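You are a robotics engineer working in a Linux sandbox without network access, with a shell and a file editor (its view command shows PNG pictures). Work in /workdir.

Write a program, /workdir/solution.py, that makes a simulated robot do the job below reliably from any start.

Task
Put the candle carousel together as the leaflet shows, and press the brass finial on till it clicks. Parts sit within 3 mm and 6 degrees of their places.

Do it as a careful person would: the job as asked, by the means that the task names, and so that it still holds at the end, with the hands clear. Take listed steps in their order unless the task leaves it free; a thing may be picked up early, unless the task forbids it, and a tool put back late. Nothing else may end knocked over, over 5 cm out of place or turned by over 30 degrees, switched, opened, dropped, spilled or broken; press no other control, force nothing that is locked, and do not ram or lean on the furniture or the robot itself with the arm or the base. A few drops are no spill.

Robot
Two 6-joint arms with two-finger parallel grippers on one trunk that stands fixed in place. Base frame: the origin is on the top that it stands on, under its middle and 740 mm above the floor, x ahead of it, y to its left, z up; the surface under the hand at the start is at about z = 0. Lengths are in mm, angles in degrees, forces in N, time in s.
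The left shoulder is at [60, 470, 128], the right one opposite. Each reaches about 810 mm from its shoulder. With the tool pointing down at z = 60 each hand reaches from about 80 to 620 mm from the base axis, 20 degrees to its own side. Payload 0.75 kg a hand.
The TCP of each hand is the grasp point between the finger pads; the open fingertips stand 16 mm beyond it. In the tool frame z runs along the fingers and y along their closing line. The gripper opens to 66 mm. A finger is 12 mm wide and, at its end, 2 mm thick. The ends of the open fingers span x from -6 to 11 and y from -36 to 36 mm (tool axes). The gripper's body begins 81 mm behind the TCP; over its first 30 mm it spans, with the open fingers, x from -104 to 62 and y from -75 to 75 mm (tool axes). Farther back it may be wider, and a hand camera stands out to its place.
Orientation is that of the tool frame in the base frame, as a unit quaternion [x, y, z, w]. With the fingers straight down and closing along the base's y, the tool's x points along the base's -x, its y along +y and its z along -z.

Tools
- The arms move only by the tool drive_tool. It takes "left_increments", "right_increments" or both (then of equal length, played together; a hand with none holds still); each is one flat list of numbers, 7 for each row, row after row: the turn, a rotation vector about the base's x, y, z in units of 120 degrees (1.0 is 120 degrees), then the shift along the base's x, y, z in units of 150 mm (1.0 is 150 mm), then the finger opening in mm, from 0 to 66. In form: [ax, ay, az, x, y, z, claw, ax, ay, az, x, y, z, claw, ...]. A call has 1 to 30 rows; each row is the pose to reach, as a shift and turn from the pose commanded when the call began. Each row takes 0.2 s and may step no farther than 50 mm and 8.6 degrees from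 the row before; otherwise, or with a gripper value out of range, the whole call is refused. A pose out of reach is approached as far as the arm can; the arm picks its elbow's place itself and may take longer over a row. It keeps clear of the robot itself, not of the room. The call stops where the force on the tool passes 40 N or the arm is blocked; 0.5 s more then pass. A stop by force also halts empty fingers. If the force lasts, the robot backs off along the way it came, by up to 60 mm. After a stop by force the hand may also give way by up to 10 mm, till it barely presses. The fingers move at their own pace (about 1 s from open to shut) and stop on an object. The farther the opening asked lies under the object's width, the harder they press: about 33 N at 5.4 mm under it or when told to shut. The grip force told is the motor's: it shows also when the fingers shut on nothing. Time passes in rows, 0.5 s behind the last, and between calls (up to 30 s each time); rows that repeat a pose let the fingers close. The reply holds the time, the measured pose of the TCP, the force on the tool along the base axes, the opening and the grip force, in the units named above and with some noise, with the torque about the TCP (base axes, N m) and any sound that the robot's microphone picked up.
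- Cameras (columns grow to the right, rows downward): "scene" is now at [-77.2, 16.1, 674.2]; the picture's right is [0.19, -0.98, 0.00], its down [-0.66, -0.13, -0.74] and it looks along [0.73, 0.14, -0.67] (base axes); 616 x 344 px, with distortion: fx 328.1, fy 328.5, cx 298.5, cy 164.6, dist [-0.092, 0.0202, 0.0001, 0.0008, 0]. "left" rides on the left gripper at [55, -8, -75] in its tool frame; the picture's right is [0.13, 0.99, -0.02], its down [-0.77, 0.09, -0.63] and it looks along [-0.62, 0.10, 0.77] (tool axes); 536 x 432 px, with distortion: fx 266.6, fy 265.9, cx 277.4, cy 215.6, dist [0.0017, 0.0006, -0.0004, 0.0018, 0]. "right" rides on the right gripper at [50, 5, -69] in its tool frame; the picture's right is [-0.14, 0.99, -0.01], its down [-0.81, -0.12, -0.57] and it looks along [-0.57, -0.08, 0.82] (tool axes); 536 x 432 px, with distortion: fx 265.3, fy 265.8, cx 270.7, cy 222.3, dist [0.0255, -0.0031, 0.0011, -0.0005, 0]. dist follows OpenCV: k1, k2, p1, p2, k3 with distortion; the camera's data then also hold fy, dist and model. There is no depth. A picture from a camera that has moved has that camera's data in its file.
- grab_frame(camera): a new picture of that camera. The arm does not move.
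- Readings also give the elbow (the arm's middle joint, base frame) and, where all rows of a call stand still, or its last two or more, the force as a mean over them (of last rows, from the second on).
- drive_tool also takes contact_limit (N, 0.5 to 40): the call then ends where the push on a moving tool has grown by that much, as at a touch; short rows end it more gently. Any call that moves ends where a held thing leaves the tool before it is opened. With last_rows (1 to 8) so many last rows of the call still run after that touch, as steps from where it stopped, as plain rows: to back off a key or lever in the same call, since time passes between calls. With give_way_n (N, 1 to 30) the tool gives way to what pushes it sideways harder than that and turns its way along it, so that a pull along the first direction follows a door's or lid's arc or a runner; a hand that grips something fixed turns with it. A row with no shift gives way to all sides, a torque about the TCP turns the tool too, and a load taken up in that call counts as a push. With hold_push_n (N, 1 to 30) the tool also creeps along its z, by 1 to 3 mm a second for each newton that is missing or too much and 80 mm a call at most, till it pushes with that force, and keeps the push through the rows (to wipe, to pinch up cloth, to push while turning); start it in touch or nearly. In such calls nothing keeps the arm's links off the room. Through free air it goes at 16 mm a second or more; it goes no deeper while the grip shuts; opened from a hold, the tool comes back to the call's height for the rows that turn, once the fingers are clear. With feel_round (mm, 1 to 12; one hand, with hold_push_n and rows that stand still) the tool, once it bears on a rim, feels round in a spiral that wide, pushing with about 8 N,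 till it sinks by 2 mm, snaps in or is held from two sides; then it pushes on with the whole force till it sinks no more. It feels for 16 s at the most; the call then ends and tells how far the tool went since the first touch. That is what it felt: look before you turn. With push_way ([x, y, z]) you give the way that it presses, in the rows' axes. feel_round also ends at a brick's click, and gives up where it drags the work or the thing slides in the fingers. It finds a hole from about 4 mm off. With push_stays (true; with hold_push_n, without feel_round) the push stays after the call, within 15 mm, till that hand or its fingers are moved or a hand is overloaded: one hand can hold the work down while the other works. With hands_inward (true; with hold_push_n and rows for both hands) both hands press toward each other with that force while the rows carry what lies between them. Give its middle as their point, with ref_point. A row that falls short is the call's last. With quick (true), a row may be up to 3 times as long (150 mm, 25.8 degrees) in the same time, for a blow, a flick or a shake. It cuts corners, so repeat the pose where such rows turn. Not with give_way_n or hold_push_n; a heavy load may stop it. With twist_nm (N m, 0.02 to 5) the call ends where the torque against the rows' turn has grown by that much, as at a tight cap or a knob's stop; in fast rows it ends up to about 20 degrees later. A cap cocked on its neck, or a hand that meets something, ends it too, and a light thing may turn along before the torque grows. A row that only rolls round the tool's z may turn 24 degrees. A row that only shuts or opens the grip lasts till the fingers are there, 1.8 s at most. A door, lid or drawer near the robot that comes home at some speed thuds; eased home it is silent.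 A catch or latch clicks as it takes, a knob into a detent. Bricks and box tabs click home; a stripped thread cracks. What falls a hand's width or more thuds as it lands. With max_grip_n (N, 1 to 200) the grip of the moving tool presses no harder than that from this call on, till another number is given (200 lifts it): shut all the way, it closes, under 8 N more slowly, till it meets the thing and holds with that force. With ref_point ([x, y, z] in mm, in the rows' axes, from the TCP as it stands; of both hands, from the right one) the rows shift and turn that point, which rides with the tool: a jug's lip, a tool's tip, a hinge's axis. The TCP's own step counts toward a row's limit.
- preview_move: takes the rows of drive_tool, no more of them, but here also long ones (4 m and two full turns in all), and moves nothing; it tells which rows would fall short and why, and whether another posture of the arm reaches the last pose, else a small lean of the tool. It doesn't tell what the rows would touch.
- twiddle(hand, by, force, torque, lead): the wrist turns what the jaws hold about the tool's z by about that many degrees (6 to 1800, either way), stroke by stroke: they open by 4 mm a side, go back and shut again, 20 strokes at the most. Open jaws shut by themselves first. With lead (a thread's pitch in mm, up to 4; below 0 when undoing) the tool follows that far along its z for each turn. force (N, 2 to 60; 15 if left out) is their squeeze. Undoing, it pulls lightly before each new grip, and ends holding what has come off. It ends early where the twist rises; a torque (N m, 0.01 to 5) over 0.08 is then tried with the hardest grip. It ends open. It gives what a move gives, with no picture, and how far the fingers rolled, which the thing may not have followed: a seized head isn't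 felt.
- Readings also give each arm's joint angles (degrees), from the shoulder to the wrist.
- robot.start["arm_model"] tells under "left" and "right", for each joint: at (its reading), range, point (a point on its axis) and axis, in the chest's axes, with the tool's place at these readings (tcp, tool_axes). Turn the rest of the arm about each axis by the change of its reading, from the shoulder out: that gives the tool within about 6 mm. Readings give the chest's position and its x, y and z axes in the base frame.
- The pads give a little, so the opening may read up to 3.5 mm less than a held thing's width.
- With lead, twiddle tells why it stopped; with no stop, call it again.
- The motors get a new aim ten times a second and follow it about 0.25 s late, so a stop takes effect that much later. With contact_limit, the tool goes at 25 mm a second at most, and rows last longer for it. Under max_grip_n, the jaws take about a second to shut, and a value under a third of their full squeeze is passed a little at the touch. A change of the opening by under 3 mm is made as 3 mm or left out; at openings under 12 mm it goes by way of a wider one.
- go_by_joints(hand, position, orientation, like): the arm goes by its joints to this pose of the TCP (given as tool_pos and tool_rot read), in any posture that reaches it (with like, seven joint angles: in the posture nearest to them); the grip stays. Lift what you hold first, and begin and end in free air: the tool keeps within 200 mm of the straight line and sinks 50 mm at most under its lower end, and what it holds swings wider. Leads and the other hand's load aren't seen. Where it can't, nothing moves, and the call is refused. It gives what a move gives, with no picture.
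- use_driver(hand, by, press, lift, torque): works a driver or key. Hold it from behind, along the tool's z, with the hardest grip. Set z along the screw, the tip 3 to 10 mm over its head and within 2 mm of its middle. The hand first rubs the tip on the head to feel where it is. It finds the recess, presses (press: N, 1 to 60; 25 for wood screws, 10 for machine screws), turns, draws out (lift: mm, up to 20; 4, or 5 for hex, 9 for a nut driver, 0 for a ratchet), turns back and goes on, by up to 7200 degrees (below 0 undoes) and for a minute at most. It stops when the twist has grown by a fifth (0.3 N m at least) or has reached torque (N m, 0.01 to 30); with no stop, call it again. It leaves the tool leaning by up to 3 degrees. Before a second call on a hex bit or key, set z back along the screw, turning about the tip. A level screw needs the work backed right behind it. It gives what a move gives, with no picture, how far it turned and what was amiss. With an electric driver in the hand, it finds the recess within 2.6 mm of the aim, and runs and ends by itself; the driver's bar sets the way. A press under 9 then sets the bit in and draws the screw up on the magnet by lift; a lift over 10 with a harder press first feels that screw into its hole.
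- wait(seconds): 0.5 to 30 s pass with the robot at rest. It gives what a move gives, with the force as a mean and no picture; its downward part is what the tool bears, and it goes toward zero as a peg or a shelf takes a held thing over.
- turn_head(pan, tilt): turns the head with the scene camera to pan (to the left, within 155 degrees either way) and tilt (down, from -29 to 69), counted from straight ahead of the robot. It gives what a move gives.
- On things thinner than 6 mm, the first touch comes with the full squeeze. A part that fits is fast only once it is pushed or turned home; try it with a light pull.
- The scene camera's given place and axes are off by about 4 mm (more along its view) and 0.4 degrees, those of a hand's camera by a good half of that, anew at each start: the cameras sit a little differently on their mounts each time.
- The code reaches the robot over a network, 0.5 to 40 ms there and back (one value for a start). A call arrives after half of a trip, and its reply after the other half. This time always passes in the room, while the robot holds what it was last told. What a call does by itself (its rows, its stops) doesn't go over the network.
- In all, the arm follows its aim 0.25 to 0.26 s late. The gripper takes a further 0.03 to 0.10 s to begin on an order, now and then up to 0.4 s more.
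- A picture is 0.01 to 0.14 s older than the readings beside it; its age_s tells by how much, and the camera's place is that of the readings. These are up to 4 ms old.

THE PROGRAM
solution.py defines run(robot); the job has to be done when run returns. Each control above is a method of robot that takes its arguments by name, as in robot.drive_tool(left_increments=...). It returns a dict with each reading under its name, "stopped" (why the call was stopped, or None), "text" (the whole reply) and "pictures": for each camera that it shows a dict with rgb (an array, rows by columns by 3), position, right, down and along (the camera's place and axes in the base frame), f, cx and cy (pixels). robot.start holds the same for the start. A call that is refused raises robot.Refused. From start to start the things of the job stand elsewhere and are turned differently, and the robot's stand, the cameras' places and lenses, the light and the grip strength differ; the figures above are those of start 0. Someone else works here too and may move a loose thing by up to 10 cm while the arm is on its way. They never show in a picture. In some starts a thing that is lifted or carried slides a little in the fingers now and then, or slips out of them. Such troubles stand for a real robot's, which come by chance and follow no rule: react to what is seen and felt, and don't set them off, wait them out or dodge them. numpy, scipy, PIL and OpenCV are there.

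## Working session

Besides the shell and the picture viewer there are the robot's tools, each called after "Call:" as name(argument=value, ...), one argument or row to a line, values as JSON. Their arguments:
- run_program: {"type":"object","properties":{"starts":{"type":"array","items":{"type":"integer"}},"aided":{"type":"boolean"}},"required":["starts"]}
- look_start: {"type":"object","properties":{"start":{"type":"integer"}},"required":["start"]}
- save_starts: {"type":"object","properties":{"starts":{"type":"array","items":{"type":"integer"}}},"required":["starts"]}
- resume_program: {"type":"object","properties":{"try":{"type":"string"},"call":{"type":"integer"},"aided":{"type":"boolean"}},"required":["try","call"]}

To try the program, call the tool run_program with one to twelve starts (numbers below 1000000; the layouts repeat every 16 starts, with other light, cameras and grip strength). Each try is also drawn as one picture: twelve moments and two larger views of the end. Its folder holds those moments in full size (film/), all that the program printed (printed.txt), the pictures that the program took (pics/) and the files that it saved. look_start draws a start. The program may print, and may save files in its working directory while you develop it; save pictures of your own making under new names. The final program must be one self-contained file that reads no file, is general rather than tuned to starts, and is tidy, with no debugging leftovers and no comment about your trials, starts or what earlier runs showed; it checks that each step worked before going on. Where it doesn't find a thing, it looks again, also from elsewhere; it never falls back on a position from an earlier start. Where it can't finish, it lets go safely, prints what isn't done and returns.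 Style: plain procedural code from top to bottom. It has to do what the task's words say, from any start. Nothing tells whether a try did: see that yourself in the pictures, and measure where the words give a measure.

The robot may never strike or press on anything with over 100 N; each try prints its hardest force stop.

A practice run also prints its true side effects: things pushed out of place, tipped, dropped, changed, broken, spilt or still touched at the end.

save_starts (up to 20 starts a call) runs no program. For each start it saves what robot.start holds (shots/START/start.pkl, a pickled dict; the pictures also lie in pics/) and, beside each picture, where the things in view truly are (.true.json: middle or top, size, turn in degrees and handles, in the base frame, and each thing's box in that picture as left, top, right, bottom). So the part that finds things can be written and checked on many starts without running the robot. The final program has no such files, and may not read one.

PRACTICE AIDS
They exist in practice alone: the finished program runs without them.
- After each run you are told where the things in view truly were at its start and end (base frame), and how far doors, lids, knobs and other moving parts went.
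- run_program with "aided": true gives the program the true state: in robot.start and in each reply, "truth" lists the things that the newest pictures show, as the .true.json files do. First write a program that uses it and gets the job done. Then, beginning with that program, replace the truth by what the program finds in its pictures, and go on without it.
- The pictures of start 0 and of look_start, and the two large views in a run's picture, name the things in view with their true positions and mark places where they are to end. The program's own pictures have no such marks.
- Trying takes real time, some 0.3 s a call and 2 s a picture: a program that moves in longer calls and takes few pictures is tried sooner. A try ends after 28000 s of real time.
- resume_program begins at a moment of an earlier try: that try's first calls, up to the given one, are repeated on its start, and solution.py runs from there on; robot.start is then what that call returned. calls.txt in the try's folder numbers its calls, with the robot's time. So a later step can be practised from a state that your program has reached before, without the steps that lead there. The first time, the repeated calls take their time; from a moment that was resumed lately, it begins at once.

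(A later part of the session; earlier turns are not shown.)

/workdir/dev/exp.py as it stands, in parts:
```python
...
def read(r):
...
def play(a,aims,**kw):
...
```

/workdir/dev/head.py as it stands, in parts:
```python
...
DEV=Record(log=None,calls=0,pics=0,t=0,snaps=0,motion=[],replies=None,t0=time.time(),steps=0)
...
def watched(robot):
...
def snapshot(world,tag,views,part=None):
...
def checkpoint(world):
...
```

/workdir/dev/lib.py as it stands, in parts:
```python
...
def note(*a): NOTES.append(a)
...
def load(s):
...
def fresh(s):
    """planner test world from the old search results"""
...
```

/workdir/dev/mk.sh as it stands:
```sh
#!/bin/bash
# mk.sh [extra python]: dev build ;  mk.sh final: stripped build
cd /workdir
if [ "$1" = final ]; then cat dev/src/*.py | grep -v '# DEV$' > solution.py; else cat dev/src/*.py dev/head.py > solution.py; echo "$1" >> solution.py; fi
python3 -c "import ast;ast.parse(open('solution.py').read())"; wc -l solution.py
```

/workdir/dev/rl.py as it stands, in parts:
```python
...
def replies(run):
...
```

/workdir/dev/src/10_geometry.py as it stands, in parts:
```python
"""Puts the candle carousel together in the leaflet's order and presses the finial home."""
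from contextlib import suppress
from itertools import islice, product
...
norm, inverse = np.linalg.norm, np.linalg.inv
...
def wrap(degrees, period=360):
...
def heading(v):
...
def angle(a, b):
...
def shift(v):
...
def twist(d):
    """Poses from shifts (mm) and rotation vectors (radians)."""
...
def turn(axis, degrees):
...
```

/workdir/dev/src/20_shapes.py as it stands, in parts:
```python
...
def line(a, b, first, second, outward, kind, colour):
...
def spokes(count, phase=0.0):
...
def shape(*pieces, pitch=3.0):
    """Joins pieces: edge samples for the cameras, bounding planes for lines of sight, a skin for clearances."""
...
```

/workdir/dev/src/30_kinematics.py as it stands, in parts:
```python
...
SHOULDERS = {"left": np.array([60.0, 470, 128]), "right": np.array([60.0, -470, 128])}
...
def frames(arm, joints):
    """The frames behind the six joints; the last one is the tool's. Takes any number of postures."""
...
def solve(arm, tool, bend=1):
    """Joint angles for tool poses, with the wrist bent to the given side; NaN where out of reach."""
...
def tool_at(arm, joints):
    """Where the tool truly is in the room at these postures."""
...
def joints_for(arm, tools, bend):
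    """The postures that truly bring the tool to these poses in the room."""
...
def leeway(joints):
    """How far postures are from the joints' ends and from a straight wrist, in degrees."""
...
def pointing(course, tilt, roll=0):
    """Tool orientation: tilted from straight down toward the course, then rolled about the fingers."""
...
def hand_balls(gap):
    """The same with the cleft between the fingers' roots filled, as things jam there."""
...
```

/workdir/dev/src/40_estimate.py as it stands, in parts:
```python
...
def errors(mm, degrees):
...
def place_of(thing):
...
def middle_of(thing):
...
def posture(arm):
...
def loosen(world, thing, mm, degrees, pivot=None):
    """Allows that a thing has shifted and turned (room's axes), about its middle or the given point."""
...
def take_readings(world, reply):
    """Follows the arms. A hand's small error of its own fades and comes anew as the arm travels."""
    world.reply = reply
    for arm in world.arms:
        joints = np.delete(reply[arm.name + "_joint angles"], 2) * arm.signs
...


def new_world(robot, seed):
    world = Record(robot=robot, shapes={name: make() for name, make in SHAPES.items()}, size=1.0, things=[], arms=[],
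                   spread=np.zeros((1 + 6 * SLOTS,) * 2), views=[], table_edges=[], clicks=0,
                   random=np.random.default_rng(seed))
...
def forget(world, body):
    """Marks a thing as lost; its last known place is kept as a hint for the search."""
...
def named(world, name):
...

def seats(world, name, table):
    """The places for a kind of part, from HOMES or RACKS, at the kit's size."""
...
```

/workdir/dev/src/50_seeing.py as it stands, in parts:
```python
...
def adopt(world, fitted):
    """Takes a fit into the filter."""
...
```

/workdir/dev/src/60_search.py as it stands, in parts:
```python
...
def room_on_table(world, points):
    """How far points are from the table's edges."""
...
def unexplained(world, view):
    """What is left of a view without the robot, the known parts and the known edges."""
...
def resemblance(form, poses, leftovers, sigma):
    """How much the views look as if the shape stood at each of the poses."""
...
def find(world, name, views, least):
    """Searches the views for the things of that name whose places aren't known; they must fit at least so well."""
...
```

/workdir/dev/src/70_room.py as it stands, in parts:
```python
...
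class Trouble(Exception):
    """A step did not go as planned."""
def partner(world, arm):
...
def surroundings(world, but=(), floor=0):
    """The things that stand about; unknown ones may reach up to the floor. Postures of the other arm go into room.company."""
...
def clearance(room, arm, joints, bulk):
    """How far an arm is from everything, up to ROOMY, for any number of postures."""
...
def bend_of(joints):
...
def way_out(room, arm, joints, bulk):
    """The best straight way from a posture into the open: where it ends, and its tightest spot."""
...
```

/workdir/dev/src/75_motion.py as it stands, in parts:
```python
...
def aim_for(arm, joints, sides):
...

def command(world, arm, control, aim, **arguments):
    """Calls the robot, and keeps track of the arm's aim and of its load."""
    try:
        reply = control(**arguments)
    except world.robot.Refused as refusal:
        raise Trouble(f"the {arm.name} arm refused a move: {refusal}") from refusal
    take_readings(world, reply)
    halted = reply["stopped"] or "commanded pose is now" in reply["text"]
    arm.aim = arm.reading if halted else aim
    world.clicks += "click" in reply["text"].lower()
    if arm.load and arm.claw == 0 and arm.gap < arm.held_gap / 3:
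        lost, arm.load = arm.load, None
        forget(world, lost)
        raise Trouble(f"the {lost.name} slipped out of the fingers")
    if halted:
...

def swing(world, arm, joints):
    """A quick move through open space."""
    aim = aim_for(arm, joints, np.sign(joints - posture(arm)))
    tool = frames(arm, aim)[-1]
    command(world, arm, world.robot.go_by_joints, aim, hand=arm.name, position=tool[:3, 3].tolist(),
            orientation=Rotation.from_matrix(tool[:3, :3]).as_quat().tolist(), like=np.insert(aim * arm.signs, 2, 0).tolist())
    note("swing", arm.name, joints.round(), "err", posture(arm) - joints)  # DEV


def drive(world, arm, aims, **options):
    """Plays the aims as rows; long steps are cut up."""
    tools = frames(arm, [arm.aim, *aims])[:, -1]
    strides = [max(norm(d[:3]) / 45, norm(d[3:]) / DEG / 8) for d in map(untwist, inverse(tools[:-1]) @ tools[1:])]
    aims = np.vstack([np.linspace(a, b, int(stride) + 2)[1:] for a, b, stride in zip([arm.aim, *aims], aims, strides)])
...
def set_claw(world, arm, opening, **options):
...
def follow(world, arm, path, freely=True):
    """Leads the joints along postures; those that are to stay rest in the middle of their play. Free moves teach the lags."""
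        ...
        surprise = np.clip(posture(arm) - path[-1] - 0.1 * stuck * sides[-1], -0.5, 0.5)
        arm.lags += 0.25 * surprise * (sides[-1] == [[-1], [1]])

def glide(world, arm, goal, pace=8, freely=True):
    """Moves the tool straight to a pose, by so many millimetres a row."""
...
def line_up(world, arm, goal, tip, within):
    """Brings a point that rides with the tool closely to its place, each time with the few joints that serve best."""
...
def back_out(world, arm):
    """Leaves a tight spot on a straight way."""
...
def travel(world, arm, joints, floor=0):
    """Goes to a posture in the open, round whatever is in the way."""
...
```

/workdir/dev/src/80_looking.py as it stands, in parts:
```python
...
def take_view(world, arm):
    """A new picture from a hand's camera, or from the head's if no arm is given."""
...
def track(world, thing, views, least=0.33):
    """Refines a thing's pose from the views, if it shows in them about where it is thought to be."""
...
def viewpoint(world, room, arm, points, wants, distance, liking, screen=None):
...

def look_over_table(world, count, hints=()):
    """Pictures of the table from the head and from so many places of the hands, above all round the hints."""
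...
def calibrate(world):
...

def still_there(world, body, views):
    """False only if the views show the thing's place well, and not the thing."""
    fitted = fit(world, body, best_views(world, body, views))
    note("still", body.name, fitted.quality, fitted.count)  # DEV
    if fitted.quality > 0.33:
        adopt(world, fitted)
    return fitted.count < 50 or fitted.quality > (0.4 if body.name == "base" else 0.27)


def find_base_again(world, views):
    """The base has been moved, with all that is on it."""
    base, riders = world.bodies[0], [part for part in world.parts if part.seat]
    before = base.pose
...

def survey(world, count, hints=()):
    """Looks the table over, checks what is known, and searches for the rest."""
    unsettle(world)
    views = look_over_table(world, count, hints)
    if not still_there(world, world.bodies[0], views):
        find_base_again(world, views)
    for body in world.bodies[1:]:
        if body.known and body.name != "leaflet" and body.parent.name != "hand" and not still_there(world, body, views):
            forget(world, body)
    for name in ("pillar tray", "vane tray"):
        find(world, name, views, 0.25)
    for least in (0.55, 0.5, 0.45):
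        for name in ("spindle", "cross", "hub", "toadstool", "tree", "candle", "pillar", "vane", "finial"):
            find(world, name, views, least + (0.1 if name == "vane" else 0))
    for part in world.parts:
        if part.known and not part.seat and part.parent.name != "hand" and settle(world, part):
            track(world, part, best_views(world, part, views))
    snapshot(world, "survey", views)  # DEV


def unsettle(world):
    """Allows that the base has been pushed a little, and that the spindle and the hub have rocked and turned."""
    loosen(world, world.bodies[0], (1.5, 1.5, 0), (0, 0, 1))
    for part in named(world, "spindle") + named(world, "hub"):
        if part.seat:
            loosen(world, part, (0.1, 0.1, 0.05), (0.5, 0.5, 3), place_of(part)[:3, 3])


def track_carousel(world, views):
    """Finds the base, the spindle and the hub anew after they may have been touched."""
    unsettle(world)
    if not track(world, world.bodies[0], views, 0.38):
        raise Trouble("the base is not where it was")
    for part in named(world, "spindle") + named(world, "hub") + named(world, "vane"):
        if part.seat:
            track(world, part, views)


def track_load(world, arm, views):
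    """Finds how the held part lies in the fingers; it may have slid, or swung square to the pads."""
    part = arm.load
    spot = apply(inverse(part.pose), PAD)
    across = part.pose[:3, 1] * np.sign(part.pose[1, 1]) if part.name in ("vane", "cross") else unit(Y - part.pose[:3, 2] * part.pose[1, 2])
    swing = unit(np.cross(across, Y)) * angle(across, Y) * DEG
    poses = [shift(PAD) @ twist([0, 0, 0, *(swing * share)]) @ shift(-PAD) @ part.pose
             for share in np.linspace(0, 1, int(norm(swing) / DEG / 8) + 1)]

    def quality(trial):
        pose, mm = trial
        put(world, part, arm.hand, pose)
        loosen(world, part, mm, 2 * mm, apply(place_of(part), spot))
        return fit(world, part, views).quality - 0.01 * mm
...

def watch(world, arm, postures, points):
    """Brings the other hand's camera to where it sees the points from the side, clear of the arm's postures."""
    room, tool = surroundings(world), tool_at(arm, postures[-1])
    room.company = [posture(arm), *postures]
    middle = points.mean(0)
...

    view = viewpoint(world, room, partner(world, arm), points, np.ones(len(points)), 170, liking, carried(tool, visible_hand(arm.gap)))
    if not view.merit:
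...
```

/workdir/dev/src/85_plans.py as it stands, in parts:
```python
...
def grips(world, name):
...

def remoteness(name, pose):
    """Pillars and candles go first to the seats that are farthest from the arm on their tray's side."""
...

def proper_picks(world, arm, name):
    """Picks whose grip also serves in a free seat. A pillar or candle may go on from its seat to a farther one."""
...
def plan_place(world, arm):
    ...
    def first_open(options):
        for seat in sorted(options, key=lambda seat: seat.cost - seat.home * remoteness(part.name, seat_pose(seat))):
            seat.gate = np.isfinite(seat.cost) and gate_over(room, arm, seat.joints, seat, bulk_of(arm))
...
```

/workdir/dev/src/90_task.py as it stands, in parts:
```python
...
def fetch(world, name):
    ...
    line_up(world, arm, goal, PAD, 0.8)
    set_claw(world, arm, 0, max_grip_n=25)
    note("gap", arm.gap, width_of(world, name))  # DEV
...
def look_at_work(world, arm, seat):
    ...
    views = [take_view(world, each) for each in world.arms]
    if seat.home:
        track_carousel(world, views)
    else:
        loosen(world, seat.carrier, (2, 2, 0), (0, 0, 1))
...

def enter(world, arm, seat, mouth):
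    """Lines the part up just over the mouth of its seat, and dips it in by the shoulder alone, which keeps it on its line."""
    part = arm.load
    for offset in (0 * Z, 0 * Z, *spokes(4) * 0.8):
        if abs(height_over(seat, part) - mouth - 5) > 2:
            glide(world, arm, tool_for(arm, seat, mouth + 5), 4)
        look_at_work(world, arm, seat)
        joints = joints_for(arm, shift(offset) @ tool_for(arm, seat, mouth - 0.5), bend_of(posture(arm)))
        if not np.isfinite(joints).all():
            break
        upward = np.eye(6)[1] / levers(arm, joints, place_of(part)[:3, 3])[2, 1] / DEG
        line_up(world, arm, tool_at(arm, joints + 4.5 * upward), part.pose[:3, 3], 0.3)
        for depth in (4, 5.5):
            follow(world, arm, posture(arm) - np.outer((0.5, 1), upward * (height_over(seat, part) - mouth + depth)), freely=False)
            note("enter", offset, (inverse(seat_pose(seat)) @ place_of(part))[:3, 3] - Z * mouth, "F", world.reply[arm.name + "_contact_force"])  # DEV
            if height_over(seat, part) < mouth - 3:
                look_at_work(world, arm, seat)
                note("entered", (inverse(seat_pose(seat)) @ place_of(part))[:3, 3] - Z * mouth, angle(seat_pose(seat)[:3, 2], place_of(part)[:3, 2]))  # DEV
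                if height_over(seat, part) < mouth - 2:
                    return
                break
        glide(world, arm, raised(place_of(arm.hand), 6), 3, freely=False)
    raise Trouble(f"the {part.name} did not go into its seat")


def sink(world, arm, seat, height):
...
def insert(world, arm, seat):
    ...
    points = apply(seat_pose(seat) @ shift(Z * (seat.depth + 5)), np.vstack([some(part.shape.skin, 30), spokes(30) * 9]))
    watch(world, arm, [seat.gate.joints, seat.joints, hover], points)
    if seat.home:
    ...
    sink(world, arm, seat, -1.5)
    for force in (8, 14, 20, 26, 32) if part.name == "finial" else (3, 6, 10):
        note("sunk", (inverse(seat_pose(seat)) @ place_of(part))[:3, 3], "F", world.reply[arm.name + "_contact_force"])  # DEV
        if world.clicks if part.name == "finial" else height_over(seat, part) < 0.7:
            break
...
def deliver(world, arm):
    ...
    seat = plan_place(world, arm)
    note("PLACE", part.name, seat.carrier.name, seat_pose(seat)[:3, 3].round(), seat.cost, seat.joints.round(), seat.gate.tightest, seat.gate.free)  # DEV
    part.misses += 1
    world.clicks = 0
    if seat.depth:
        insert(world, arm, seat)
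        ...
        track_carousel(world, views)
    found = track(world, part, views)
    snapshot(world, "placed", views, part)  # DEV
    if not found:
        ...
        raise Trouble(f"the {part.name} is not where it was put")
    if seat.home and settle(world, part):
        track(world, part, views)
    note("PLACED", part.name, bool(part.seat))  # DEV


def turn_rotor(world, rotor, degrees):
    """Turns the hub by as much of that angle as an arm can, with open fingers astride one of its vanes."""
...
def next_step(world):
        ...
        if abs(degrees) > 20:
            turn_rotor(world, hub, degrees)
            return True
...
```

```bash
cd /workdir && cat > tmp/t2.py <<'E'
import sys; sys.path.insert(0,'dev')
from lib import *
from multiprocessing import Pool
name=sys.argv[1]
def job(xy):
    w=fresh(15); base=w.bodies[0]; o=[]
    w.bodies[1].pose=shift([xy[0]-463,xy[1],0])@w.bodies[1].pose; w.bodies[2].pose=shift([xy[0]-463,xy[1],0])@w.bodies[2].pose
    w.bodies[3].pose=shift([min(320,xy[0]-140)-289,xy[1],0])@w.bodies[3].pose
    for p in w.parts: p.known=False
    for n,c in STEPS:
        if n==name: break
        for p,seat in zip(named(w,n),seats(w,n,HOMES)[n=='tree':]): p.parent,p.pose,p.known,p.seat=seat.carrier,seat.pose,True,seat
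    held=grips(w,name)
    for arm in w.arms:
        r=''
        for h in range(-180,180,15):
            base.pose=shift([*xy,0])@turn(Z,h-(45 if name=='pillar' else 180 if name=='tree' else 0)); seat=seats(w,name,HOMES)[name=='tree']
            c=(best_stations(w,surroundings(w),arm,name,seat_pose(seat),held.tools,seat.depth+12).costs+held.costs).min()
            r+='  .' if not np.isfinite(c) else f'{min(c,99):3.0f}'
        o.append(f'{xy[0]} {xy[1]:4d} {arm.name[0]} {r}')
    return '\n'.join(o)
print(' '*11+''.join(f'{h//15:3d}' for h in range(-180,180,15)))
for r in Pool(2).imap(job,list(product((400,450,480,530,570),(-100,0)))): print(r,flush=True)
E
python3 tmp/t2.py candle; python3 tmp/t2.py pillar | tail -12;  python3 tmp/t2.py tree | tail -16
```

```text
           -12-11-10 -9 -8 -7 -6 -5 -4 -3 -2 -1  0  1  2  3  4  5  6  7  8  9 10 11
400 -100 l   0  1  7  .  .  .  .  .  .  .  .  .  .  8  1  0  0  0  0  0  0  0  0  0
400 -100 r   0  0  0  0  0  0  0  0  0  0  0  0  1  0  1  1  1  1  1  1  1  0  0  0
400    0 l   0  0  0  1  2  2  7  6  .  .  6  8  2  1  0  0  0  0  0  0  0  0  0  0
400    0 r   0  0  0  0  0  0  0  0  0  0  0  1  2  6  6  .  .  8  .  2  2  1  0  0
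450 -100 l   0  3  .  .  .  .  .  .  .  .  .  .  .  .  3  0  0  0  0  0  0  0  0  0
450 -100 r   0  0  0  0  0  0  0  0  0  0  0  1  1  1  2  4  8  .  6  2  1  0  0  0
450    0 l   0  0  1  5 10  .  .  .  .  .  .  .  .  4  0  0  0  0  0  0  0  0  0  0
450    0 r   0  0  0  0  0  0  0  0  0  0  0  4  .  .  .  .  .  .  .  .  8  3  1  0
480 -100 l   0  2  .  .  .  .  .  .  .  .  .  .  .  .  6  1  0  0  0  0  0  0  0  0
480 -100 r   0  0  0  0  0  0  0  0  0  0  0  1  1  4  7  7  .  .  9  7  2  0  0  0
480    0 l   0  0  2  8  .  .  .  .  .  .  .  .  .  8  1  0  0  0  0  0  0  0  0  0
480    0 r   0  0  0  0  0  0  0  0  0  0  1  7  .  .  .  .  .  .  .  .  .  5  1  0
530 -100 l   0  1  .  .  .  .  .  .  .  .  .  .  .  .  .  5  1  0  0  0  0  0  0  0
530 -100 r   0  0  0  0  0  0  0  0  0  0  2  .  .  .  .  .  .  .  .  .  4  0  0  0
530    0 l   0  0  1  7  .  .  .  .  .  .  .  .  .  .  6  1  0  0  0  0  0  0  0  0
530    0 r   0  0  0  0  0  0  0  0  0  1  6  .  .  .  .  .  .  .  .  .  .  5  0  0
570 -100 l   0  1  7  .  .  .  .  .  .  .  .  .  .  .  .  .  2  1  0  0  0  0  0  0
570 -100 r   0  0  0  0  0  0  0  0  0  1  6  .  .  .  .  .  .  .  .  .  9  1  0  0
570    0 l   0  0  2  8  .  .  .  .  .  .  .  .  .  .  .  2  0  0  0  0  0  0  0  0
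570    0 r   0  0  0  0  0  0  0  0  0  2  .  .  .  .  .  .  .  .  .  .  .  6  0  0
480 -100 l   0  0  0  1  1  3  .  .  .  .  .  6  2  1  0  0  0  0  0  0  0  0  0  0
480 -100 r   0  0  0  0  0  0  0  0  0  0  0  0  0  1  1  1  1  0  0  0  0  0  0  0
480    0 l   0  0  0  0  0  1  1  6  .  .  3  1  0  0  0  0  0  0  0  0  0  0  0  0
480    0 r   0  0  0  0  0  0  0  0  0  0  0  0  1  1  3  .  .  3  1  0  0  0  0  0
530 -100 l   0  0  1  1  2  8  .  .  .  .  .  .  7  3  1  1  0  0  0  0  0  0  0  0
530 -100 r   0  0  0  0  0  0  0  0  0  0  0  0  0  1  3  3  4  1  0  0  0  0  0  0
530    0 l   0  0  0  0  0  1  2  .  .  .  .  3  1  0  0  0  0  0  0  0  0  0  0  0
530    0 r   0  0  0  0  0  0  0  0  0  0  0  1  1  3  .  .  .  3  1  0  0  0  0  0
570 -100 l   0  1  2  3  .  .  .  .  .  .  .  .  .  .  6  3  1  1  0  0  0  0  0  0
570 -100 r   0  0  0  0  0  0  0  0  0  0  0  1  1  2  7  .  .  4  1  0  0  0  0  0
570    0 l   0  0  0  0  1  1  3  .  .  .  .  8  2  1  0  0  0  0  0  0  0  0  0  0
570    0 r   0  0  0  0  0  0  0  0  0  0  1  1  2  7  .  .  .  5  2  1  0  0  0  0
450 -100 l   1  2  8  .  .  .  .  .  .  .  .  .  . 10  4  2  1  1  1  1  1  1  1  1
450 -100 r   1  1  1  1  1  1  1  1  1  1  1  1  1  5  .  .  .  . 11  4  1  1  1  1
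450    0 l   1  1  1  3 11  .  .  .  .  .  .  .  8  3  1  1  1  1  1  1  1  1  1  1
450    0 r   1  1  1  1  1  1  1  1  1  1  1  3  8  .  .  .  .  .  .  .  9  2  1  1
480 -100 l   1  2  8  .  .  .  .  .  .  .  .  .  . 15  7  2  1  1  1  1  1  1  1  1
480 -100 r   1  1  1  1  1  1  1  1  1  1  1  1  4 12  .  .  .  .  .  4  2  1  1  1
480    0 l   1  1  1  4 17  .  .  .  .  .  .  . 14  5  2  1  1  1  1  1  1  1  1  1
480    0 r   1  1  1  1  1  1  1  1  1  1  2  5 14  .  .  .  .  .  .  .  9  3  1  1
530 -100 l   1  2  8 15  .  .  .  .  .  .  .  .  .  . 16  7  3  1  1  1  1  1  1  1
530 -100 r   1  1  1  1  1  1  1  1  1  1  2  4 14  .  .  .  .  .  . 10  4  1  1  1
530    0 l   1  1  1  4 20  .  .  .  .  .  .  .  . 14  4  2  1  1  1  1  1  1  1  1
530    0 r   1  1  1  1  1  1  1  1  1  2  4 14  .  .  .  .  .  .  .  .  9  4  1  1
570 -100 l   2  4 10  .  .  .  .  .  .  .  .  .  .  .  .  .  7  3  2  1  1  1  1  2
570 -100 r   1  1  1  1  1  1  1  1  1  2  4 11  .  .  .  .  .  .  .  .  8  2  1  1
570    0 l   1  1  2  7 16  .  .  .  .  .  .  .  .  .  9  4  2  1  1  1  1  1  1  1
570    0 r   1  1  1  1  1  1  1  1  2  4  9  .  .  .  .  .  .  .  .  .  8  4  1  1
```

```bash
cd /workdir && grep -ho "heard[^']*" runs/017_*/log.txt | sort | uniq -c; grep -h "heard" runs/017_*/log.txt | cut -c1-100; cat runs/017_start5/printed.txt | head -5; ls runs/017_start5; cp -r dev/src dev/src_017
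python3 - <<'E'
import pickle,numpy as np,sys
sys.path.insert(0,'/workdir/dev')
from rl import replies
for s in (0,1,3,5,9,15):
    R=replies(f'017_start{s}')
    print(s,[round(max(e[2].get(h+'_gripper_force',0) for e in R[1:] if isinstance(e[2],dict)),1) for h in('left','right')])
print([e[2]['text'] for e in R[1:] if e[0]=='grab_frame'][3][:300])
E
```

```text
      1 heard: snap
#1009   text ['heard: snap']
not fitted: ['tree', 'pillar', 'pillar', 'pillar', 'pillar', 'candle', 'candle', 'candle', 'candle', 'cross', 'hub', 'vane', 'vane', 'vane', 'vane', 'vane', 'vane', 'finial']
calls.txt
film
film.png
log.txt
motion.pkl
pics
printed.txt
replies.pkl
snaps.pkl
solution.py
0 [23.2, 25.4]
1 [26.0, 26.1]
3 [26.1, 24.9]
5 [22.9, 23.0]
9 [27.1, 26.7]
15 [24.8, 23.9]
taken
```

```bash
cd /workdir && cat > dev/ed.py <<'E'
# tiny editing helpers: sub(file, old, new) ; fn(file, name, newtext) replaces a top-level function
import glob,re
def path(n): return glob.glob(f'/workdir/dev/src/{n}_*.py')[0]
def sub(n,old,new):
    s=open(path(n)).read(); assert s.count(old)==1,(s.count(old),old); open(path(n),'w').write(s.replace(old,new))
def fn(n,name,new):
    s=open(path(n)).read(); m=re.search(rf'^def {name}\(.*?(?=^\S|\Z)',s,re.S|re.M); assert m,name
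    open(path(n),'w').write(s[:m.start()]+(new.strip('\n')+'\n\n\n' if new else '')+s[m.end():])
E
python3 - <<'E'
import sys; sys.path.insert(0,'/workdir/dev')
from ed import *
# ---- motion
fn(75,'command','''
def command(world, arm, control, aim, **arguments):
    """Calls the robot, and keeps track of the arm's aim and of its load."""
    reply = control(**arguments)
    take_readings(world, reply)
    halted = reply["stopped"] or "commanded pose is now" in reply["text"] or abs(arm.reading - aim).max() > 25
    arm.aim = arm.reading if halted else aim
    if arm.load and arm.claw == 0 and arm.gap < arm.held_gap / 3:
        lost, arm.load = arm.load, None
        forget(world, lost)
        raise Trouble(f"the {lost.name} slipped out of the fingers")
    if halted:
        raise Trouble(f"the {arm.name} arm stopped short: {reply['stopped']}")
''')
fn(75,'swing','''
def swing(world, arm, joints):
    """A quick move through open space, with all joints turning evenly; in rows where the robot's own way is refused."""
    aim = aim_for(arm, joints, np.sign(joints - posture(arm)))
    tool = frames(arm, aim)[-1]
    try:
        command(world, arm, world.robot.go_by_joints, aim, hand=arm.name, position=tool[:3, 3].tolist(),
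                orientation=Rotation.from_matrix(tool[:3, :3]).as_quat().tolist(), like=np.insert(aim * arm.signs, 2, 0).tolist())
    except world.robot.Refused:
        note("REFUSED swing", posture(arm).round(), joints.round())  # DEV
        drive(world, arm, np.linspace(arm.aim, aim, int(abs(aim - arm.aim).max() / 3) + 2)[1:])
    note("swing", arm.name, joints.round(), "err", posture(arm) - joints)  # DEV
''')
sub(75,"arm.lags += 0.25 * surprise * (sides[-1] == [[-1], [1]])","arm.lags = np.clip(arm.lags + 0.25 * surprise * (sides[-1] == [[-1], [1]]), -0.8, 0.8)")
sub(40,'''    world.reply = reply
''','''    world.reply = reply  # DEV
    world.clicked |= bool(re.search("heard.*(snap|click)", reply["text"]))
''')
sub(40,'"""Follows the arms. A','"""Listens, and follows the arms. A')
sub(40,"clicks=0,","clicked=False,")
sub(10,"from contextlib","import re\nfrom contextlib")
sub(40,'''def seats(world''','''def fitted(world, *names):
    """The parts of these names, or of any, that are in their places."""
    return [part for part in world.parts if part.seat and (part.name in names or not names)]


def seat_pose(seat):
    return place_of(seat.carrier) @ seat.pose


def seats(world''')
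fn(85,'seat_pose','')
for n in (50,60,80):
    s=open(path(n)).read(); s=re.sub(r'(?<!_)(?<!as )\bfitted\b','match',s); open(path(n),'w').write(s)
# ---- looking
fn(80,'look_over_table','''
def look_over(world, spots, wants, count):
    """Pictures from the head and from so many places of the hands, which show the spots as much as each is wanted."""
    for arm in world.arms:
        park(world, arm)
    views, eyes = [take_view(world, None)], [0 * Z]
    floor = max([0] + [part.shape.corners[:, 2].max() for part in world.parts if not part.known])

    def liking(places):
        return np.tanh(norm(places[:, None] - eyes, axis=2).min(1) / 110) * np.exp(-((places[:, 2] - 250) / 150) ** 2)

    for _ in range(count):
        room, options = surroundings(world, floor=floor), []
        for arm in world.arms:
            room.company = [posture(partner(world, arm))]
            options.append(viewpoint(world, room, arm, spots, wants, 250, liking))
        best = int(options[1].merit > options[0].merit)
        if options[best].merit > 0:
            travel(world, world.arms[best], options[best].joints, floor)
            views.append(take_view(world, world.arms[best]))
            eyes.append(place_of(views[-1])[:3, 3])
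            wants = wants * (1 - 0.6 * options[best].seen)
            for body in world.bodies[:3]:
                if body.known:
                    track(world, body, views[-1:], 0.38)
    return views
''')
fn(80,'still_there','''
def still_there(world, body, views):
    """False only if the views show the thing's place well, and not the thing."""
    match = fit(world, body, best_views(world, body, views))
    note("still", body.name, match.quality, match.count)  # DEV
    if match.quality > 0.33:
        adopt(world, match)
    return match.count < 60 or match.quality > (0.4 if body.name == "base" else 0.16 if body.seat else 0.27)
''')
sub(80,"base, riders = world.bodies[0], [part for part in world.parts if part.seat]","base, riders = world.bodies[0], fitted(world)")
fn(80,'settle','''
def skew_in(seat, part):
    """How far a part is turned from the nearest way in which it fits its seat."""
    return wrap(heading((inverse(seat_pose(seat)) @ place_of(part))[:3, 0]), {"vane": 360, "cross": 90}.get(part.name, 1e-6))


def height_over(seat, part):
    return (inverse(seat_pose(seat)) @ place_of(part))[2, 3]


def centre_in(world, seat, part, height=0.0, doubt=0.3):
    """Takes a part to be on its seat's axis, but for the play that it has there; a vane hangs in its play."""
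    yaw = heading((inverse(seat_pose(seat)) @ place_of(part))[:3, 0]) - skew_in(seat, part)
    lean = 2 if part.name in ("hub", "vane") else 1
    put(world, part, seat.carrier, seat.pose @ shift(Z * height) @ turn(Z, yaw) @ turn(Y, 3 * (part.name == "vane")),
        (0.3, 0.3, doubt), (lean, lean, 3))


def settle(world, part, views):
    """Counts a part as fitted if it is all the way down in one of its seats; the finial must have clicked."""
    for seat in free_seats(world, part.name, HOMES):
        off = inverse(seat_pose(seat)) @ place_of(part)
        if norm(off[:3, 3]) < 15: note("settle", part.name, off[:3, 3], angle(off[:3, 2], Z), skew_in(seat, part))  # DEV
        if ((seat.carrier.name == "base" or seat.carrier.seat) and norm(off[:3, 3]) < 6
                and angle(off[:3, 2], Z) < 9 and abs(skew_in(seat, part)) < 14):
            centre_in(world, seat, part, off[2, 3], 2)
            track(world, part, views, 0.25)
            note("settled", height_over(seat, part))  # DEV
            if height_over(seat, part) < 1.8 and (part.name != "finial" or world.clicked):
                part.seat = seat
''')
fn(80,'survey','''
def survey(world, count, hints=()):
    """Looks the table over, above all round the hints; checks what is known, and searches for the rest."""
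    spots = np.array(list(product(range(250, 800, 35), range(-600, 601, 35), [20.0])))
    spots = spots[room_on_table(world, spots) > 0]
    wants = np.where(spots[:, 0] > 330, 1, 0.3) + sum(8 * np.exp(-(norm(spots - hint, axis=1) / 130) ** 2) for hint in hints)
    tops = [middle_of(part) + Z * (np.ptp(part.shape.corners[:, 2]) / 2 + 3) for part in fitted(world)]
    unsettle(world)
    views = look_over(world, np.vstack([spots, *tops]), np.r_[wants, [15] * len(tops)], count)
    if not still_there(world, world.bodies[0], views):
        find_base_again(world, views)
    track_rotors(world, views)
    for body in world.bodies[1:]:
        if body.known and body.name != "leaflet" and body.parent.name != "hand" and not still_there(world, body, views):
            forget(world, body)
    for name in ("pillar tray", "vane tray"):
        find(world, name, views, 0.25)
    for least in (0.55, 0.5, 0.45):
        for name in ("spindle", "cross", "hub", "toadstool", "tree", "candle", "pillar", "vane", "finial"):
            find(world, name, views, least + (0.1 if name == "vane" else 0))
            for part in named(world, name):
                if part.known and not part.seat and part.parent.name != "hand":
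                    settle(world, part, best_views(world, part, views))
    snapshot(world, "survey", views)  # DEV
''')
fn(80,'unsettle','''
def unsettle(world):
    """Allows that the base has been pushed a little, and that the parts on it have moved within their play."""
    loosen(world, world.bodies[0], (1.5, 1.5, 0), (0, 0, 1))
    for part in fitted(world):
        centre_in(world, part.seat, part)


def find_spin(world, rotor, riders, views):
    """Turns the spindle or the hub to where the views show the parts that ride on it."""
    parts, spins = fitted(world), turn(Z, range(0, 360, 2))
    for part in parts:
        part.known = False
    leftovers = [unexplained(world, view) for view in views]
    for part in parts:
        part.known = True
    scores = sum(resemblance(part.shape, place_of(rotor) @ spins @ part.pose, leftovers, 3) for part in riders)
    note("spin", rotor.name, scores.argmax() * 2, scores.max(), scores[0])  # DEV
    if scores.max() > 1.3 * scores[0] + 0.02 * len(riders):
        rotor.pose = rotor.pose @ spins[scores.argmax()]


def track_rotors(world, views):
    """Follows the spindle and the hub, which turn freely, with what rides on them."""
    for rotor in fitted(world, "spindle", "hub"):
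        riders = fitted(world, "vane") if rotor.name == "hub" else fitted(world, "toadstool", "tree")
        if riders:
            find_spin(world, rotor, riders, views)
        for part in (rotor, *riders):
            track(world, part, best_views(world, part, views))
''')
fn(80,'track_carousel','''
def track_carousel(world, views):
    """Finds the base and what turns on it anew, after they may have been touched."""
    unsettle(world)
    if not still_there(world, world.bodies[0], views):
        raise Trouble("the base is not where it was")
    track_rotors(world, views)
''')
sub(80,"(0.4 if body.name","(0.36 if body.name")
sub(80,'''    room, tool = surroundings(world), tool_at(arm, postures[-1])
''','''    open_hand(world, partner(world, arm))
    room, tool = surroundings(world), tool_at(arm, postures[-1])
''')
fn(75,'park','''
def open_hand(world, arm, opening=66):
    """Sets the fingers of an empty hand, where they have room for it."""
    if not arm.load and arm.claw != opening:
        back_out(world, arm)
        set_claw(world, arm, opening)


def park(world, arm):
    travel(world, arm, solve(arm, shift(SHOULDERS[arm.name] + [270, 0, 160]) @ pointing(0, 20)))
    open_hand(world, arm)
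''')
# ---- plans
fn(85,'remoteness','')
fn(85,'proper_picks','''
def haste(part):
    """Vanes that lie near the carousel are taken first, before the fitted ones stand over them."""
    return part.name == "vane" and (middle_of(part) @ [1, -1, 0]) / 20


def proper_picks(world, arm, name):
    """Picks whose grip also serves in a free seat."""
    held, homes, room = grips(world, name), free_seats(world, name, HOMES), surroundings(world)
    goals = [best_stations(world, room, arm, name, seat_pose(seat), held.tools, seat.depth + 12) for seat in homes]
    for part in named(world, name):
        if part.known and not part.seat:
            pick = best_stations(world, surroundings(world, [part]), arm, name, place_of(part), held.tools, 25)
            whim = part.setbacks * 2 * world.random.uniform(0.5, 1.5, len(held.tools))
            for seat, goal in zip(homes, goals):
                costs = pick.costs + held.costs + goal.costs + whim
                for i in np.argsort(costs)[:4]:
                    yield Record(cost=costs[i], part=part, arm=arm, joints=pick.joints[i], seat=seat, goal=goal.joints[i],
                                 grip=inverse(place_of(part)) @ pick.poses[i] @ held.tools[i])
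''')
fn(85,'haste','')
sub(85,"seat.cost - seat.home * remoteness(part.name, seat_pose(seat))","seat.cost")
open(path(85),'a').write('''def plan_sweep(world, tools, opening, riders, pivot, motion):
    """Chooses an arm, and one of the tool poses, from which it can lead the riders through most of a motion about the pivot."""
    room, fixed, hand, options = surroundings(world), surroundings(world, riders), hand_balls(opening), []
    for arm in world.arms:
        costs, joints = stations(room, arm, tools, opening, 20)
        valid = np.nonzero(np.isfinite(costs))[0]
        for share in (1, 0.7, 0.5, 0.34):
            sweep = shift(pivot) @ twist(np.outer(np.linspace(0, share, 25), motion)) @ shift(-pivot)
            totals = costs[valid] + stations(fixed, arm, sweep[-1] @ tools[valid], opening, 20)[0] + 4 / share
            options += [Record(cost=cost, arm=arm, tool=tools[i], joints=joints[i], sweep=sweep)
                        for i, cost in zip(valid, totals) if np.isfinite(cost)]
    for plan in sorted(options, key=lambda plan: plan.cost):
        plan.path = joints_for(plan.arm, plan.sweep @ plan.tool, bend_of(plan.joints))
        if leeway(plan.path).min() > 1 and abs(np.diff(plan.path, axis=0)).max() < 10:
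            plan.gate = way_out(room, plan.arm, plan.joints, hand)
            if min(plan.gate.tightest, clearance(fixed, plan.arm, plan.path, hand).min()) > 1:
                return plan
    raise Trouble(f"no arm can move the {riders[0].name}")


''')
E
sed -n 1,30p dev/src/20_shapes.py | head -3; sed -n 94,122p dev/src/20_shapes.py
```

```text
# ---------------------------------------------------------------- building blocks of shapes

OUTLINE, CREASE, INNER, HOLE = range(4)
def shape(*pieces, pitch=3.0):
    """Joins pieces: edge samples for the cameras, bounding planes for lines of sight, a skin for clearances."""
    edges = np.vstack([piece[0] for piece in pieces])
    solids, colours = zip(*(solid for piece in pieces for solid in piece[1]))
    faces = [np.vstack([unit(np.unique(ConvexHull(s).equations[:, :3].round(5) + 0.0, axis=0)), COMPASS])
             for s in solids]
    normals = np.array([np.resize(f, (max(map(len, faces)), 3)) for f in faces])
    offsets = np.array([(s @ n.T).max(0) for s, n in zip(solids, normals)])
    centres = np.array([(s.max(0) + s.min(0)) / 2 for s in solids])
    radii = np.array([norm(s - c, axis=1).max() for s, c in zip(solids, centres)])
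    for n, offset in zip(normals, offsets):
        for a, b in ((0.2, -0.02), (-0.02, 0.2)):
            edges = edges[((edges[:, :3] + a * edges[:, 6:9] + b * edges[:, 9:12]) @ n.T - offset).max(1) > 0]
    skins = [surface(*solid, pitch) for solid in zip(solids, normals, offsets)]
    skin, paint = np.vstack(skins), np.repeat(colours, [len(s) for s in skins])
    apart = np.unique((skin * 1.3 / pitch).round(), axis=0, return_index=True)[1]
    middle = skin[apart].mean(0)
    return Record(point=edges[:, :3], along=edges[:, 3:6], first=edges[:, 6:9], second=edges[:, 9:12],
                  outward=edges[:, 12:15], kind=edges[:, 15].astype(int), colour=edges[:, 16].astype(int),
                  normals=normals, offsets=offsets, centres=centres, radii=radii, corners=np.vstack(solids),
                  skin=skin[apart], paint=paint[apart], middle=middle, radius=norm(skin - middle, axis=1).max(),
                  aspects=None)


def outside(form, points):
    """How far points lie outside a shape; below zero they are inside."""
    return (np.einsum("kpc,nc->nkp", form.normals, points) - form.offsets).max(2).min(1)
```

```bash
cd /workdir && python3 - <<'E'
import sys; sys.path.insert(0,'/workdir/dev')
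from ed import *
fn(90,'height_over','')
sub(90,'''    back_out(world, arm)
    set_claw(world, arm, pick.opening)
    travel''','''    open_hand(world, arm, pick.opening)
    travel''')
sub(90,'set_claw(world, arm, 0, max_grip_n=25)','set_claw(world, arm, 0, max_grip_n=200 if name == "finial" else 25)')
fn(90,'enter','''
def enter(world, arm, seat, mouth):
    """Lines the part up just over the mouth of its seat, and dips it in by the shoulder alone, which keeps it on its line."""
    part = arm.load
    for offset in (0 * Z, 0 * Z, *spokes(3) * 0.4, 0 * Z, *spokes(4) * 0.8):
        if abs(height_over(seat, part) - mouth - 5) > 2:
            glide(world, arm, tool_for(arm, seat, mouth + 5), 4)
        look_at_work(world, arm, seat)
        joints = joints_for(arm, shift(offset) @ tool_for(arm, seat, mouth - 0.5), bend_of(posture(arm)))
        if not np.isfinite(joints).all():
            break
        upward = np.eye(6)[1] / levers(arm, joints, place_of(part)[:3, 3])[2, 1] / DEG
        line_up(world, arm, tool_at(arm, joints + 4.5 * upward), part.pose[:3, 3], 0.3)
        for depth in (4, 6, 10) if part.name == "candle" else (4, 5.5):
            follow(world, arm, posture(arm) - np.outer((0.5, 1), upward * (height_over(seat, part) - mouth + depth)), freely=False)
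            note("enter", offset, (inverse(seat_pose(seat)) @ place_of(part))[:3, 3] - Z * mouth, "F", world.reply[arm.name + "_contact_force"])  # DEV
            if height_over(seat, part) < mouth - 3:
                look_at_work(world, arm, seat)
                note("entered", (inverse(seat_pose(seat)) @ place_of(part))[:3, 3] - Z * mouth, angle(seat_pose(seat)[:3, 2], place_of(part)[:3, 2]))  # DEV
                if height_over(seat, part) < mouth - 2:
                    return
                break
        glide(world, arm, raised(place_of(arm.hand), 6), 3, freely=False)
    raise Trouble(f"the {part.name} did not go into its seat")
''')
sub(90,'if part.name == "finial" else (3, 6, 10):','if part.name == "finial" else (3, 6, 10, 13):')
sub(90,'world.clicks if','world.clicked if')
sub(90,'    world.clicks = 0\n','    world.clicked = False\n')
sub(90,'''    if seat.home and settle(world, part):
        track(world, part, views)
''','''    if seat.home:
        settle(world, part, views)
''')
sub(90,"    found = track(world, part, views)\n","    found = track(world, part, views, 0.25)\n")
fn(90,'turn_rotor','''
def lead(world, plan, body, opening, gripping):
    """Carries out a planned sweep of the base or the hub in stages, and looks after each of them."""
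    arm, grip = plan.arm, inverse(place_of(body)) @ plan.tool
    note("TURN", body.name, arm.name, heading(plan.sweep[-1][:3, 0]), plan.cost, plan.path[0].round(), plan.path[-1].round())  # DEV
    watch(world, arm, [plan.gate.joints, *plan.path[::4]], apply(place_of(body), spokes(24) * 90 + Z * 30), 240)
    open_hand(world, arm, opening)
    travel(world, arm, plan.gate.joints)
    track_carousel(world, [take_view(world, each) for each in world.arms])
    glide(world, arm, place_of(body) @ grip, 6)
    line_up(world, arm, place_of(body) @ grip, PAD, 1)
    if gripping:
        set_claw(world, arm, 0, max_grip_n=200)
        note("gap", arm.gap, world.reply[arm.name + "_gripper_force"])  # DEV
    start = place_of(body)
    for stage in np.array_split(np.arange(1, len(plan.path)), int(np.ptp(plan.path, axis=0).max() / 25) + 1):
        follow(world, arm, plan.path[stage], freely=False)
        body.pose = inverse(place_of(body.parent)) @ plan.sweep[stage[-1]] @ inverse(plan.sweep[stage[0] - 1]) @ place_of(body)
        if gripping:
            loosen(world, body, (4, 4, 0), (0, 0, 6), apply(place_of(arm.hand), PAD))
        track_carousel(world, [take_view(world, each) for each in world.arms])
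        snapshot(world, "turned", world.views[-2:], body)  # DEV
        note("led", heading(plan.sweep[stage[-1]][:3, 0]), untwist(inverse(plan.sweep[stage[-1]] @ start) @ place_of(body)) / errors(1, 1), "hand", untwist(inverse(place_of(body)) @ place_of(arm.hand) @ inverse(grip)) / errors(1, 1), "F", world.reply[arm.name + "_contact_force"])  # DEV
    set_claw(world, arm, opening)
    back_out(world, arm)


def move_base(world, goal):
    """Slides and turns the base toward a pose, as far as an arm can, holding it by one of its cups."""
    base = world.bodies[0]
    pose = place_of(base)
    cup, course, tilt = np.array(list(product(range(4), range(-130, 131, 10), range(12, 67, 6)))).T
    tools = shift(apply(pose, (spokes(4) * 86.1 + Z * 37) * world.size)[cup]) @ pointing(course, tilt) @ shift(-PAD)
    motion = np.r_[goal[:2, 3] - pose[:2, 3], 0, 0, 0, heading((goal @ inverse(pose))[:3, 0]) * DEG]
    lead(world, plan_sweep(world, tools, 36, [base, *fitted(world)], pose[:3, 3], motion), base, 36, True)


def turn_hub(world, hub, degrees):
    """Turns the hub by as much of that angle as an arm can, with open fingers astride one of its vanes."""
    held, vanes = grips(world, "vane").tools, fitted(world, "vane")
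    spots = shift(apply(held, PAD))
    tools = np.vstack([place_of(vane) @ (spots @ shift(Z * 2) @ turn(Z, skew) @ inverse(spots) @ held)[spots[:, 0, 3] < 35]
                       for vane in vanes for skew in (0, -15, 15, -30, 30)])
    motion = np.r_[0, 0, 0, 0, 0, (degrees + 10 * np.sign(degrees)) * DEG]
    lead(world, plan_sweep(world, tools, 26, [hub, *vanes], place_of(hub)[:3, 3], motion), hub, 26, False)
''')
sub(90,'turn_rotor(world, hub','turn_hub(world, hub')
sub(80,'def watch(world, arm, postures, points):','def watch(world, arm, postures, points, distance):')
sub(80,'np.ones(len(points)), 170, liking','np.ones(len(points)), distance, liking')
sub(90,'hover], points)','hover], points, 170)')
E
cat > tmp/e1.py <<'E'
def run(robot):
    robot=watched(robot); world=new_world(robot,0); calibrate(world); survey(world,6); checkpoint(world)
    home=place_of(world.bodies[0])
    for goal in (home@turn(Z,-60),home@turn(Z,-135),shift([60,0,0])@home@turn(Z,-100)):
        try: move_base(world,goal)
        except Trouble as e:
            note('TROUBLE',e)
            for a in world.arms: set_claw(world,a,36)
            recover(world)
        note('BASE',untwist(inverse(home)@place_of(world.bodies[0]))/errors(1,1))
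    for a in world.arms: park(world,a)
E
bash dev/mk.sh "$(cat tmp/e1.py)"
cat > tmp/t3.py <<'E'
import sys; sys.path.insert(0,'dev')
from lib import *
import lib
def lead(w,plan,body,*a):
    print(plan.arm.name,round(heading(plan.sweep[-1][:3,0])),round(plan.cost,1),plan.path[0].round(),plan.path[-1].round(),round(heading(apply(plan.tool,PAD)-place_of(body)[:3,3])),round(angle(plan.tool[:3,2],-Z)))
    body.pose=inverse(place_of(body.parent))@plan.sweep[-1]@place_of(body)
lib.lead=lead
for s in (15,10):
    w=fresh(s); home=place_of(w.bodies[0]); t=time.time()
    for goal in (home@turn(Z,-60),home@turn(Z,-135),shift([60,0,0])@home@turn(Z,-100),home,home@turn(Z,-135)): move_base(w,goal)
    print(time.time()-t)
E
python3 tmp/t3.py; python3 -m pyflakes solution.py 2>&1 | head
```

```text
2063 solution.py
right -60 5.8 [44. 44. 60. -5. 65. 26.] [ 54.  43.  60. -12.  77.  97.] -74 12
left -75 5.8 [-54.  44.  60.  12.  77. -97.] [-43.  47.  53.   2.  68.  -8.] 136 12
right 35 5.8 [56. 41. 67.  2. 47. -5.] [ 44.  45.  60.  21.  61. -59.] 151 24
right 100 6.2 [ 54.  47.  54. -14.  66.  49.] [ 37.  48.  53.  18.  74. -77.] -174 18
left -94 7.6 [-57.  46.  56.   2.  66.  -7.] [-41.  48.  52. -12.  83. 105.] -164 12
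5.394014358520508
right -60 5.8 [33. 35. 75. -3. 58. 15.] [ 45.  37.  71. -13.  71.  89.] -97 12
right -75 5.7 [ 30.  43.  60.   2.  65. -11.] [ 43.  36.  74. -13.  69.  82.] -67 12
right 35 5.8 [ 43.  35.  75. -12.  67.  77.] [32. 45. 57. -6. 68. 29.] -142 12
right 100 6.1 [ 45.  37.  75. -19.  41.  37.] [  22.   46.   59.   30.   81. -105.] 163 30
right -94 7.6 [  28.   45.   56.   12.   81. -104.] [46. 36. 73. -2. 59. 11.] -97 12
3.29292893409729
python3.13: No module named pyflakes
```

Call:
run_program(
  starts=[1,5],
  aided=true,
)

```text
start 1: the program ran to its end; ended at 182 s after 126 calls; force stops 0; side effects: none; picture: runs/019_start1/film.png
truly, at the start (base frame, mm): carousel base middle [453.0, 30.0, 15.0], turned 81.0 degrees; turned pillar middle [344.0, -333.0, 69.0], turned 83.0 degrees; little candle middle [411.0, -341.0, 38.0], turned 83.0 degrees; turned pillar middle [351.0, -270.0, 69.0], turned 83.0 degrees; little candle middle [419.0, -279.0, 38.0], turned 83.0 degrees; turned pillar middle [359.0, -208.0, 69.0], turned 83.0 degrees; little candle middle [426.0, -216.0, 38.0], turned 83.0 degrees; turned pillar middle [367.0, -146.0, 69.0], turned 140.0 degrees; little candle middle [410.0, -165.0, 38.0], turned -119.0 degrees; spindle turntable middle [543.0, -334.0, 80.0], turned 83.0 degrees; top cross middle [560.0, -199.0, 15.0], turned 83.0 degrees; little fir tree middle [646.0, 407.0, 37.0], turned -32.0 degrees; toadstool middle [525.0, 482.0, 20.0], turned -12.0 degrees; vane hub middle [416.0, 503.0, 1.0], turned 15.0 degrees; carousel vane middle [460.0, 183.0, 22.0], turned -177.0 degrees; carousel vane middle [471.0, 268.0, 22.0], turned -178.0 degrees
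truly, at the end (base frame, mm): carousel base middle [481.0, 66.0, 15.0], turned 46.0 degrees; turned pillar middle [344.0, -333.0, 69.0], turned 83.0 degrees; little candle middle [411.0, -341.0, 38.0], turned 83.0 degrees; turned pillar middle [351.0, -270.0, 69.0], turned 83.0 degrees; little candle middle [419.0, -279.0, 38.0], turned 83.0 degrees; turned pillar middle [359.0, -208.0, 69.0], turned 83.0 degrees; little candle middle [426.0, -216.0, 38.0], turned 83.0 degrees; turned pillar middle [367.0, -146.0, 69.0], turned 140.0 degrees; little candle middle [410.0, -165.0, 38.0], turned -119.0 degrees; spindle turntable middle [543.0, -334.0, 80.0], turned 83.0 degrees; top cross middle [560.0, -199.0, 15.0], turned 83.0 degrees; little fir tree middle [649.0, 412.0, 37.0], turned -32.0 degrees; toadstool middle [525.0, 482.0, 20.0], turned -12.0 degrees; vane hub middle [416.0, 503.0, 1.0], turned 15.0 degrees; carousel vane middle [460.0, 189.0, 22.0], turned -177.0 degrees; carousel vane middle [472.0, 275.0, 22.0], turned -179.0 degrees

start 5: the program ran to its end; ended at 196 s after 126 calls; force stops 0; side effects: none; picture: runs/019_start5/film.png
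truly, at the start (base frame, mm): carousel base middle [416.0, -99.0, 18.0], turned 84.0 degrees; turned pillar middle [326.0, -457.0, 70.0], turned 86.0 degrees; little candle middle [392.0, -462.0, 40.0], turned 86.0 degrees; turned pillar middle [331.0, -397.0, 70.0], turned 86.0 degrees; little candle middle [396.0, -401.0, 40.0], turned 86.0 degrees; turned pillar middle [335.0, -336.0, 70.0], turned 86.0 degrees; little candle middle [400.0, -341.0, 40.0], turned 86.0 degrees; turned pillar middle [339.0, -276.0, 70.0], turned 48.0 degrees; little candle middle [385.0, -274.0, 40.0], turned -90.0 degrees; spindle turntable middle [519.0, -449.0, 81.0], turned 86.0 degrees; top cross middle [529.0, -318.0, 18.0], turned 86.0 degrees; little fir tree middle [471.0, 231.0, 39.0], turned -5.0 degrees; toadstool middle [447.0, 354.0, 23.0], turned -176.0 degrees; vane hub middle [574.0, 353.0, 4.0], turned -64.0 degrees; carousel vane middle [419.0, 66.0, 25.0], turned 173.0 degrees; carousel vane middle [426.0, 128.0, 25.0], turned 174.0 degrees
truly, at the end (base frame, mm): carousel base middle [370.0, -143.0, 18.0], turned 41.0 degrees; turned pillar middle [325.0, -470.0, 70.0], turned 88.0 degrees; little candle middle [391.0, -472.0, 40.0], turned 88.0 degrees; turned pillar middle [327.0, -410.0, 70.0], turned 88.0 degrees; little candle middle [392.0, -412.0, 40.0], turned 88.0 degrees; turned pillar middle [329.0, -349.0, 70.0], turned 88.0 degrees; little candle middle [394.0, -351.0, 40.0], turned 89.0 degrees; turned pillar middle [330.0, -289.0, 70.0], turned 50.0 degrees; little candle middle [376.0, -285.0, 40.0], turned -87.0 degrees; spindle turntable middle [518.0, -453.0, 81.0], turned 88.0 degrees; top cross middle [522.0, -322.0, 18.0], turned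 88.0 degrees; little fir tree middle [471.0, 231.0, 39.0], turned -5.0 degrees; toadstool middle [447.0, 354.0, 23.0], turned -176.0 degrees; vane hub middle [574.0, 353.0, 4.0], turned -64.0 degrees; carousel vane middle [419.0, 66.0, 25.0], turned 173.0 degrees; carousel vane middle [426.0, 128.0, 25.0], turned 174.0 degrees
```

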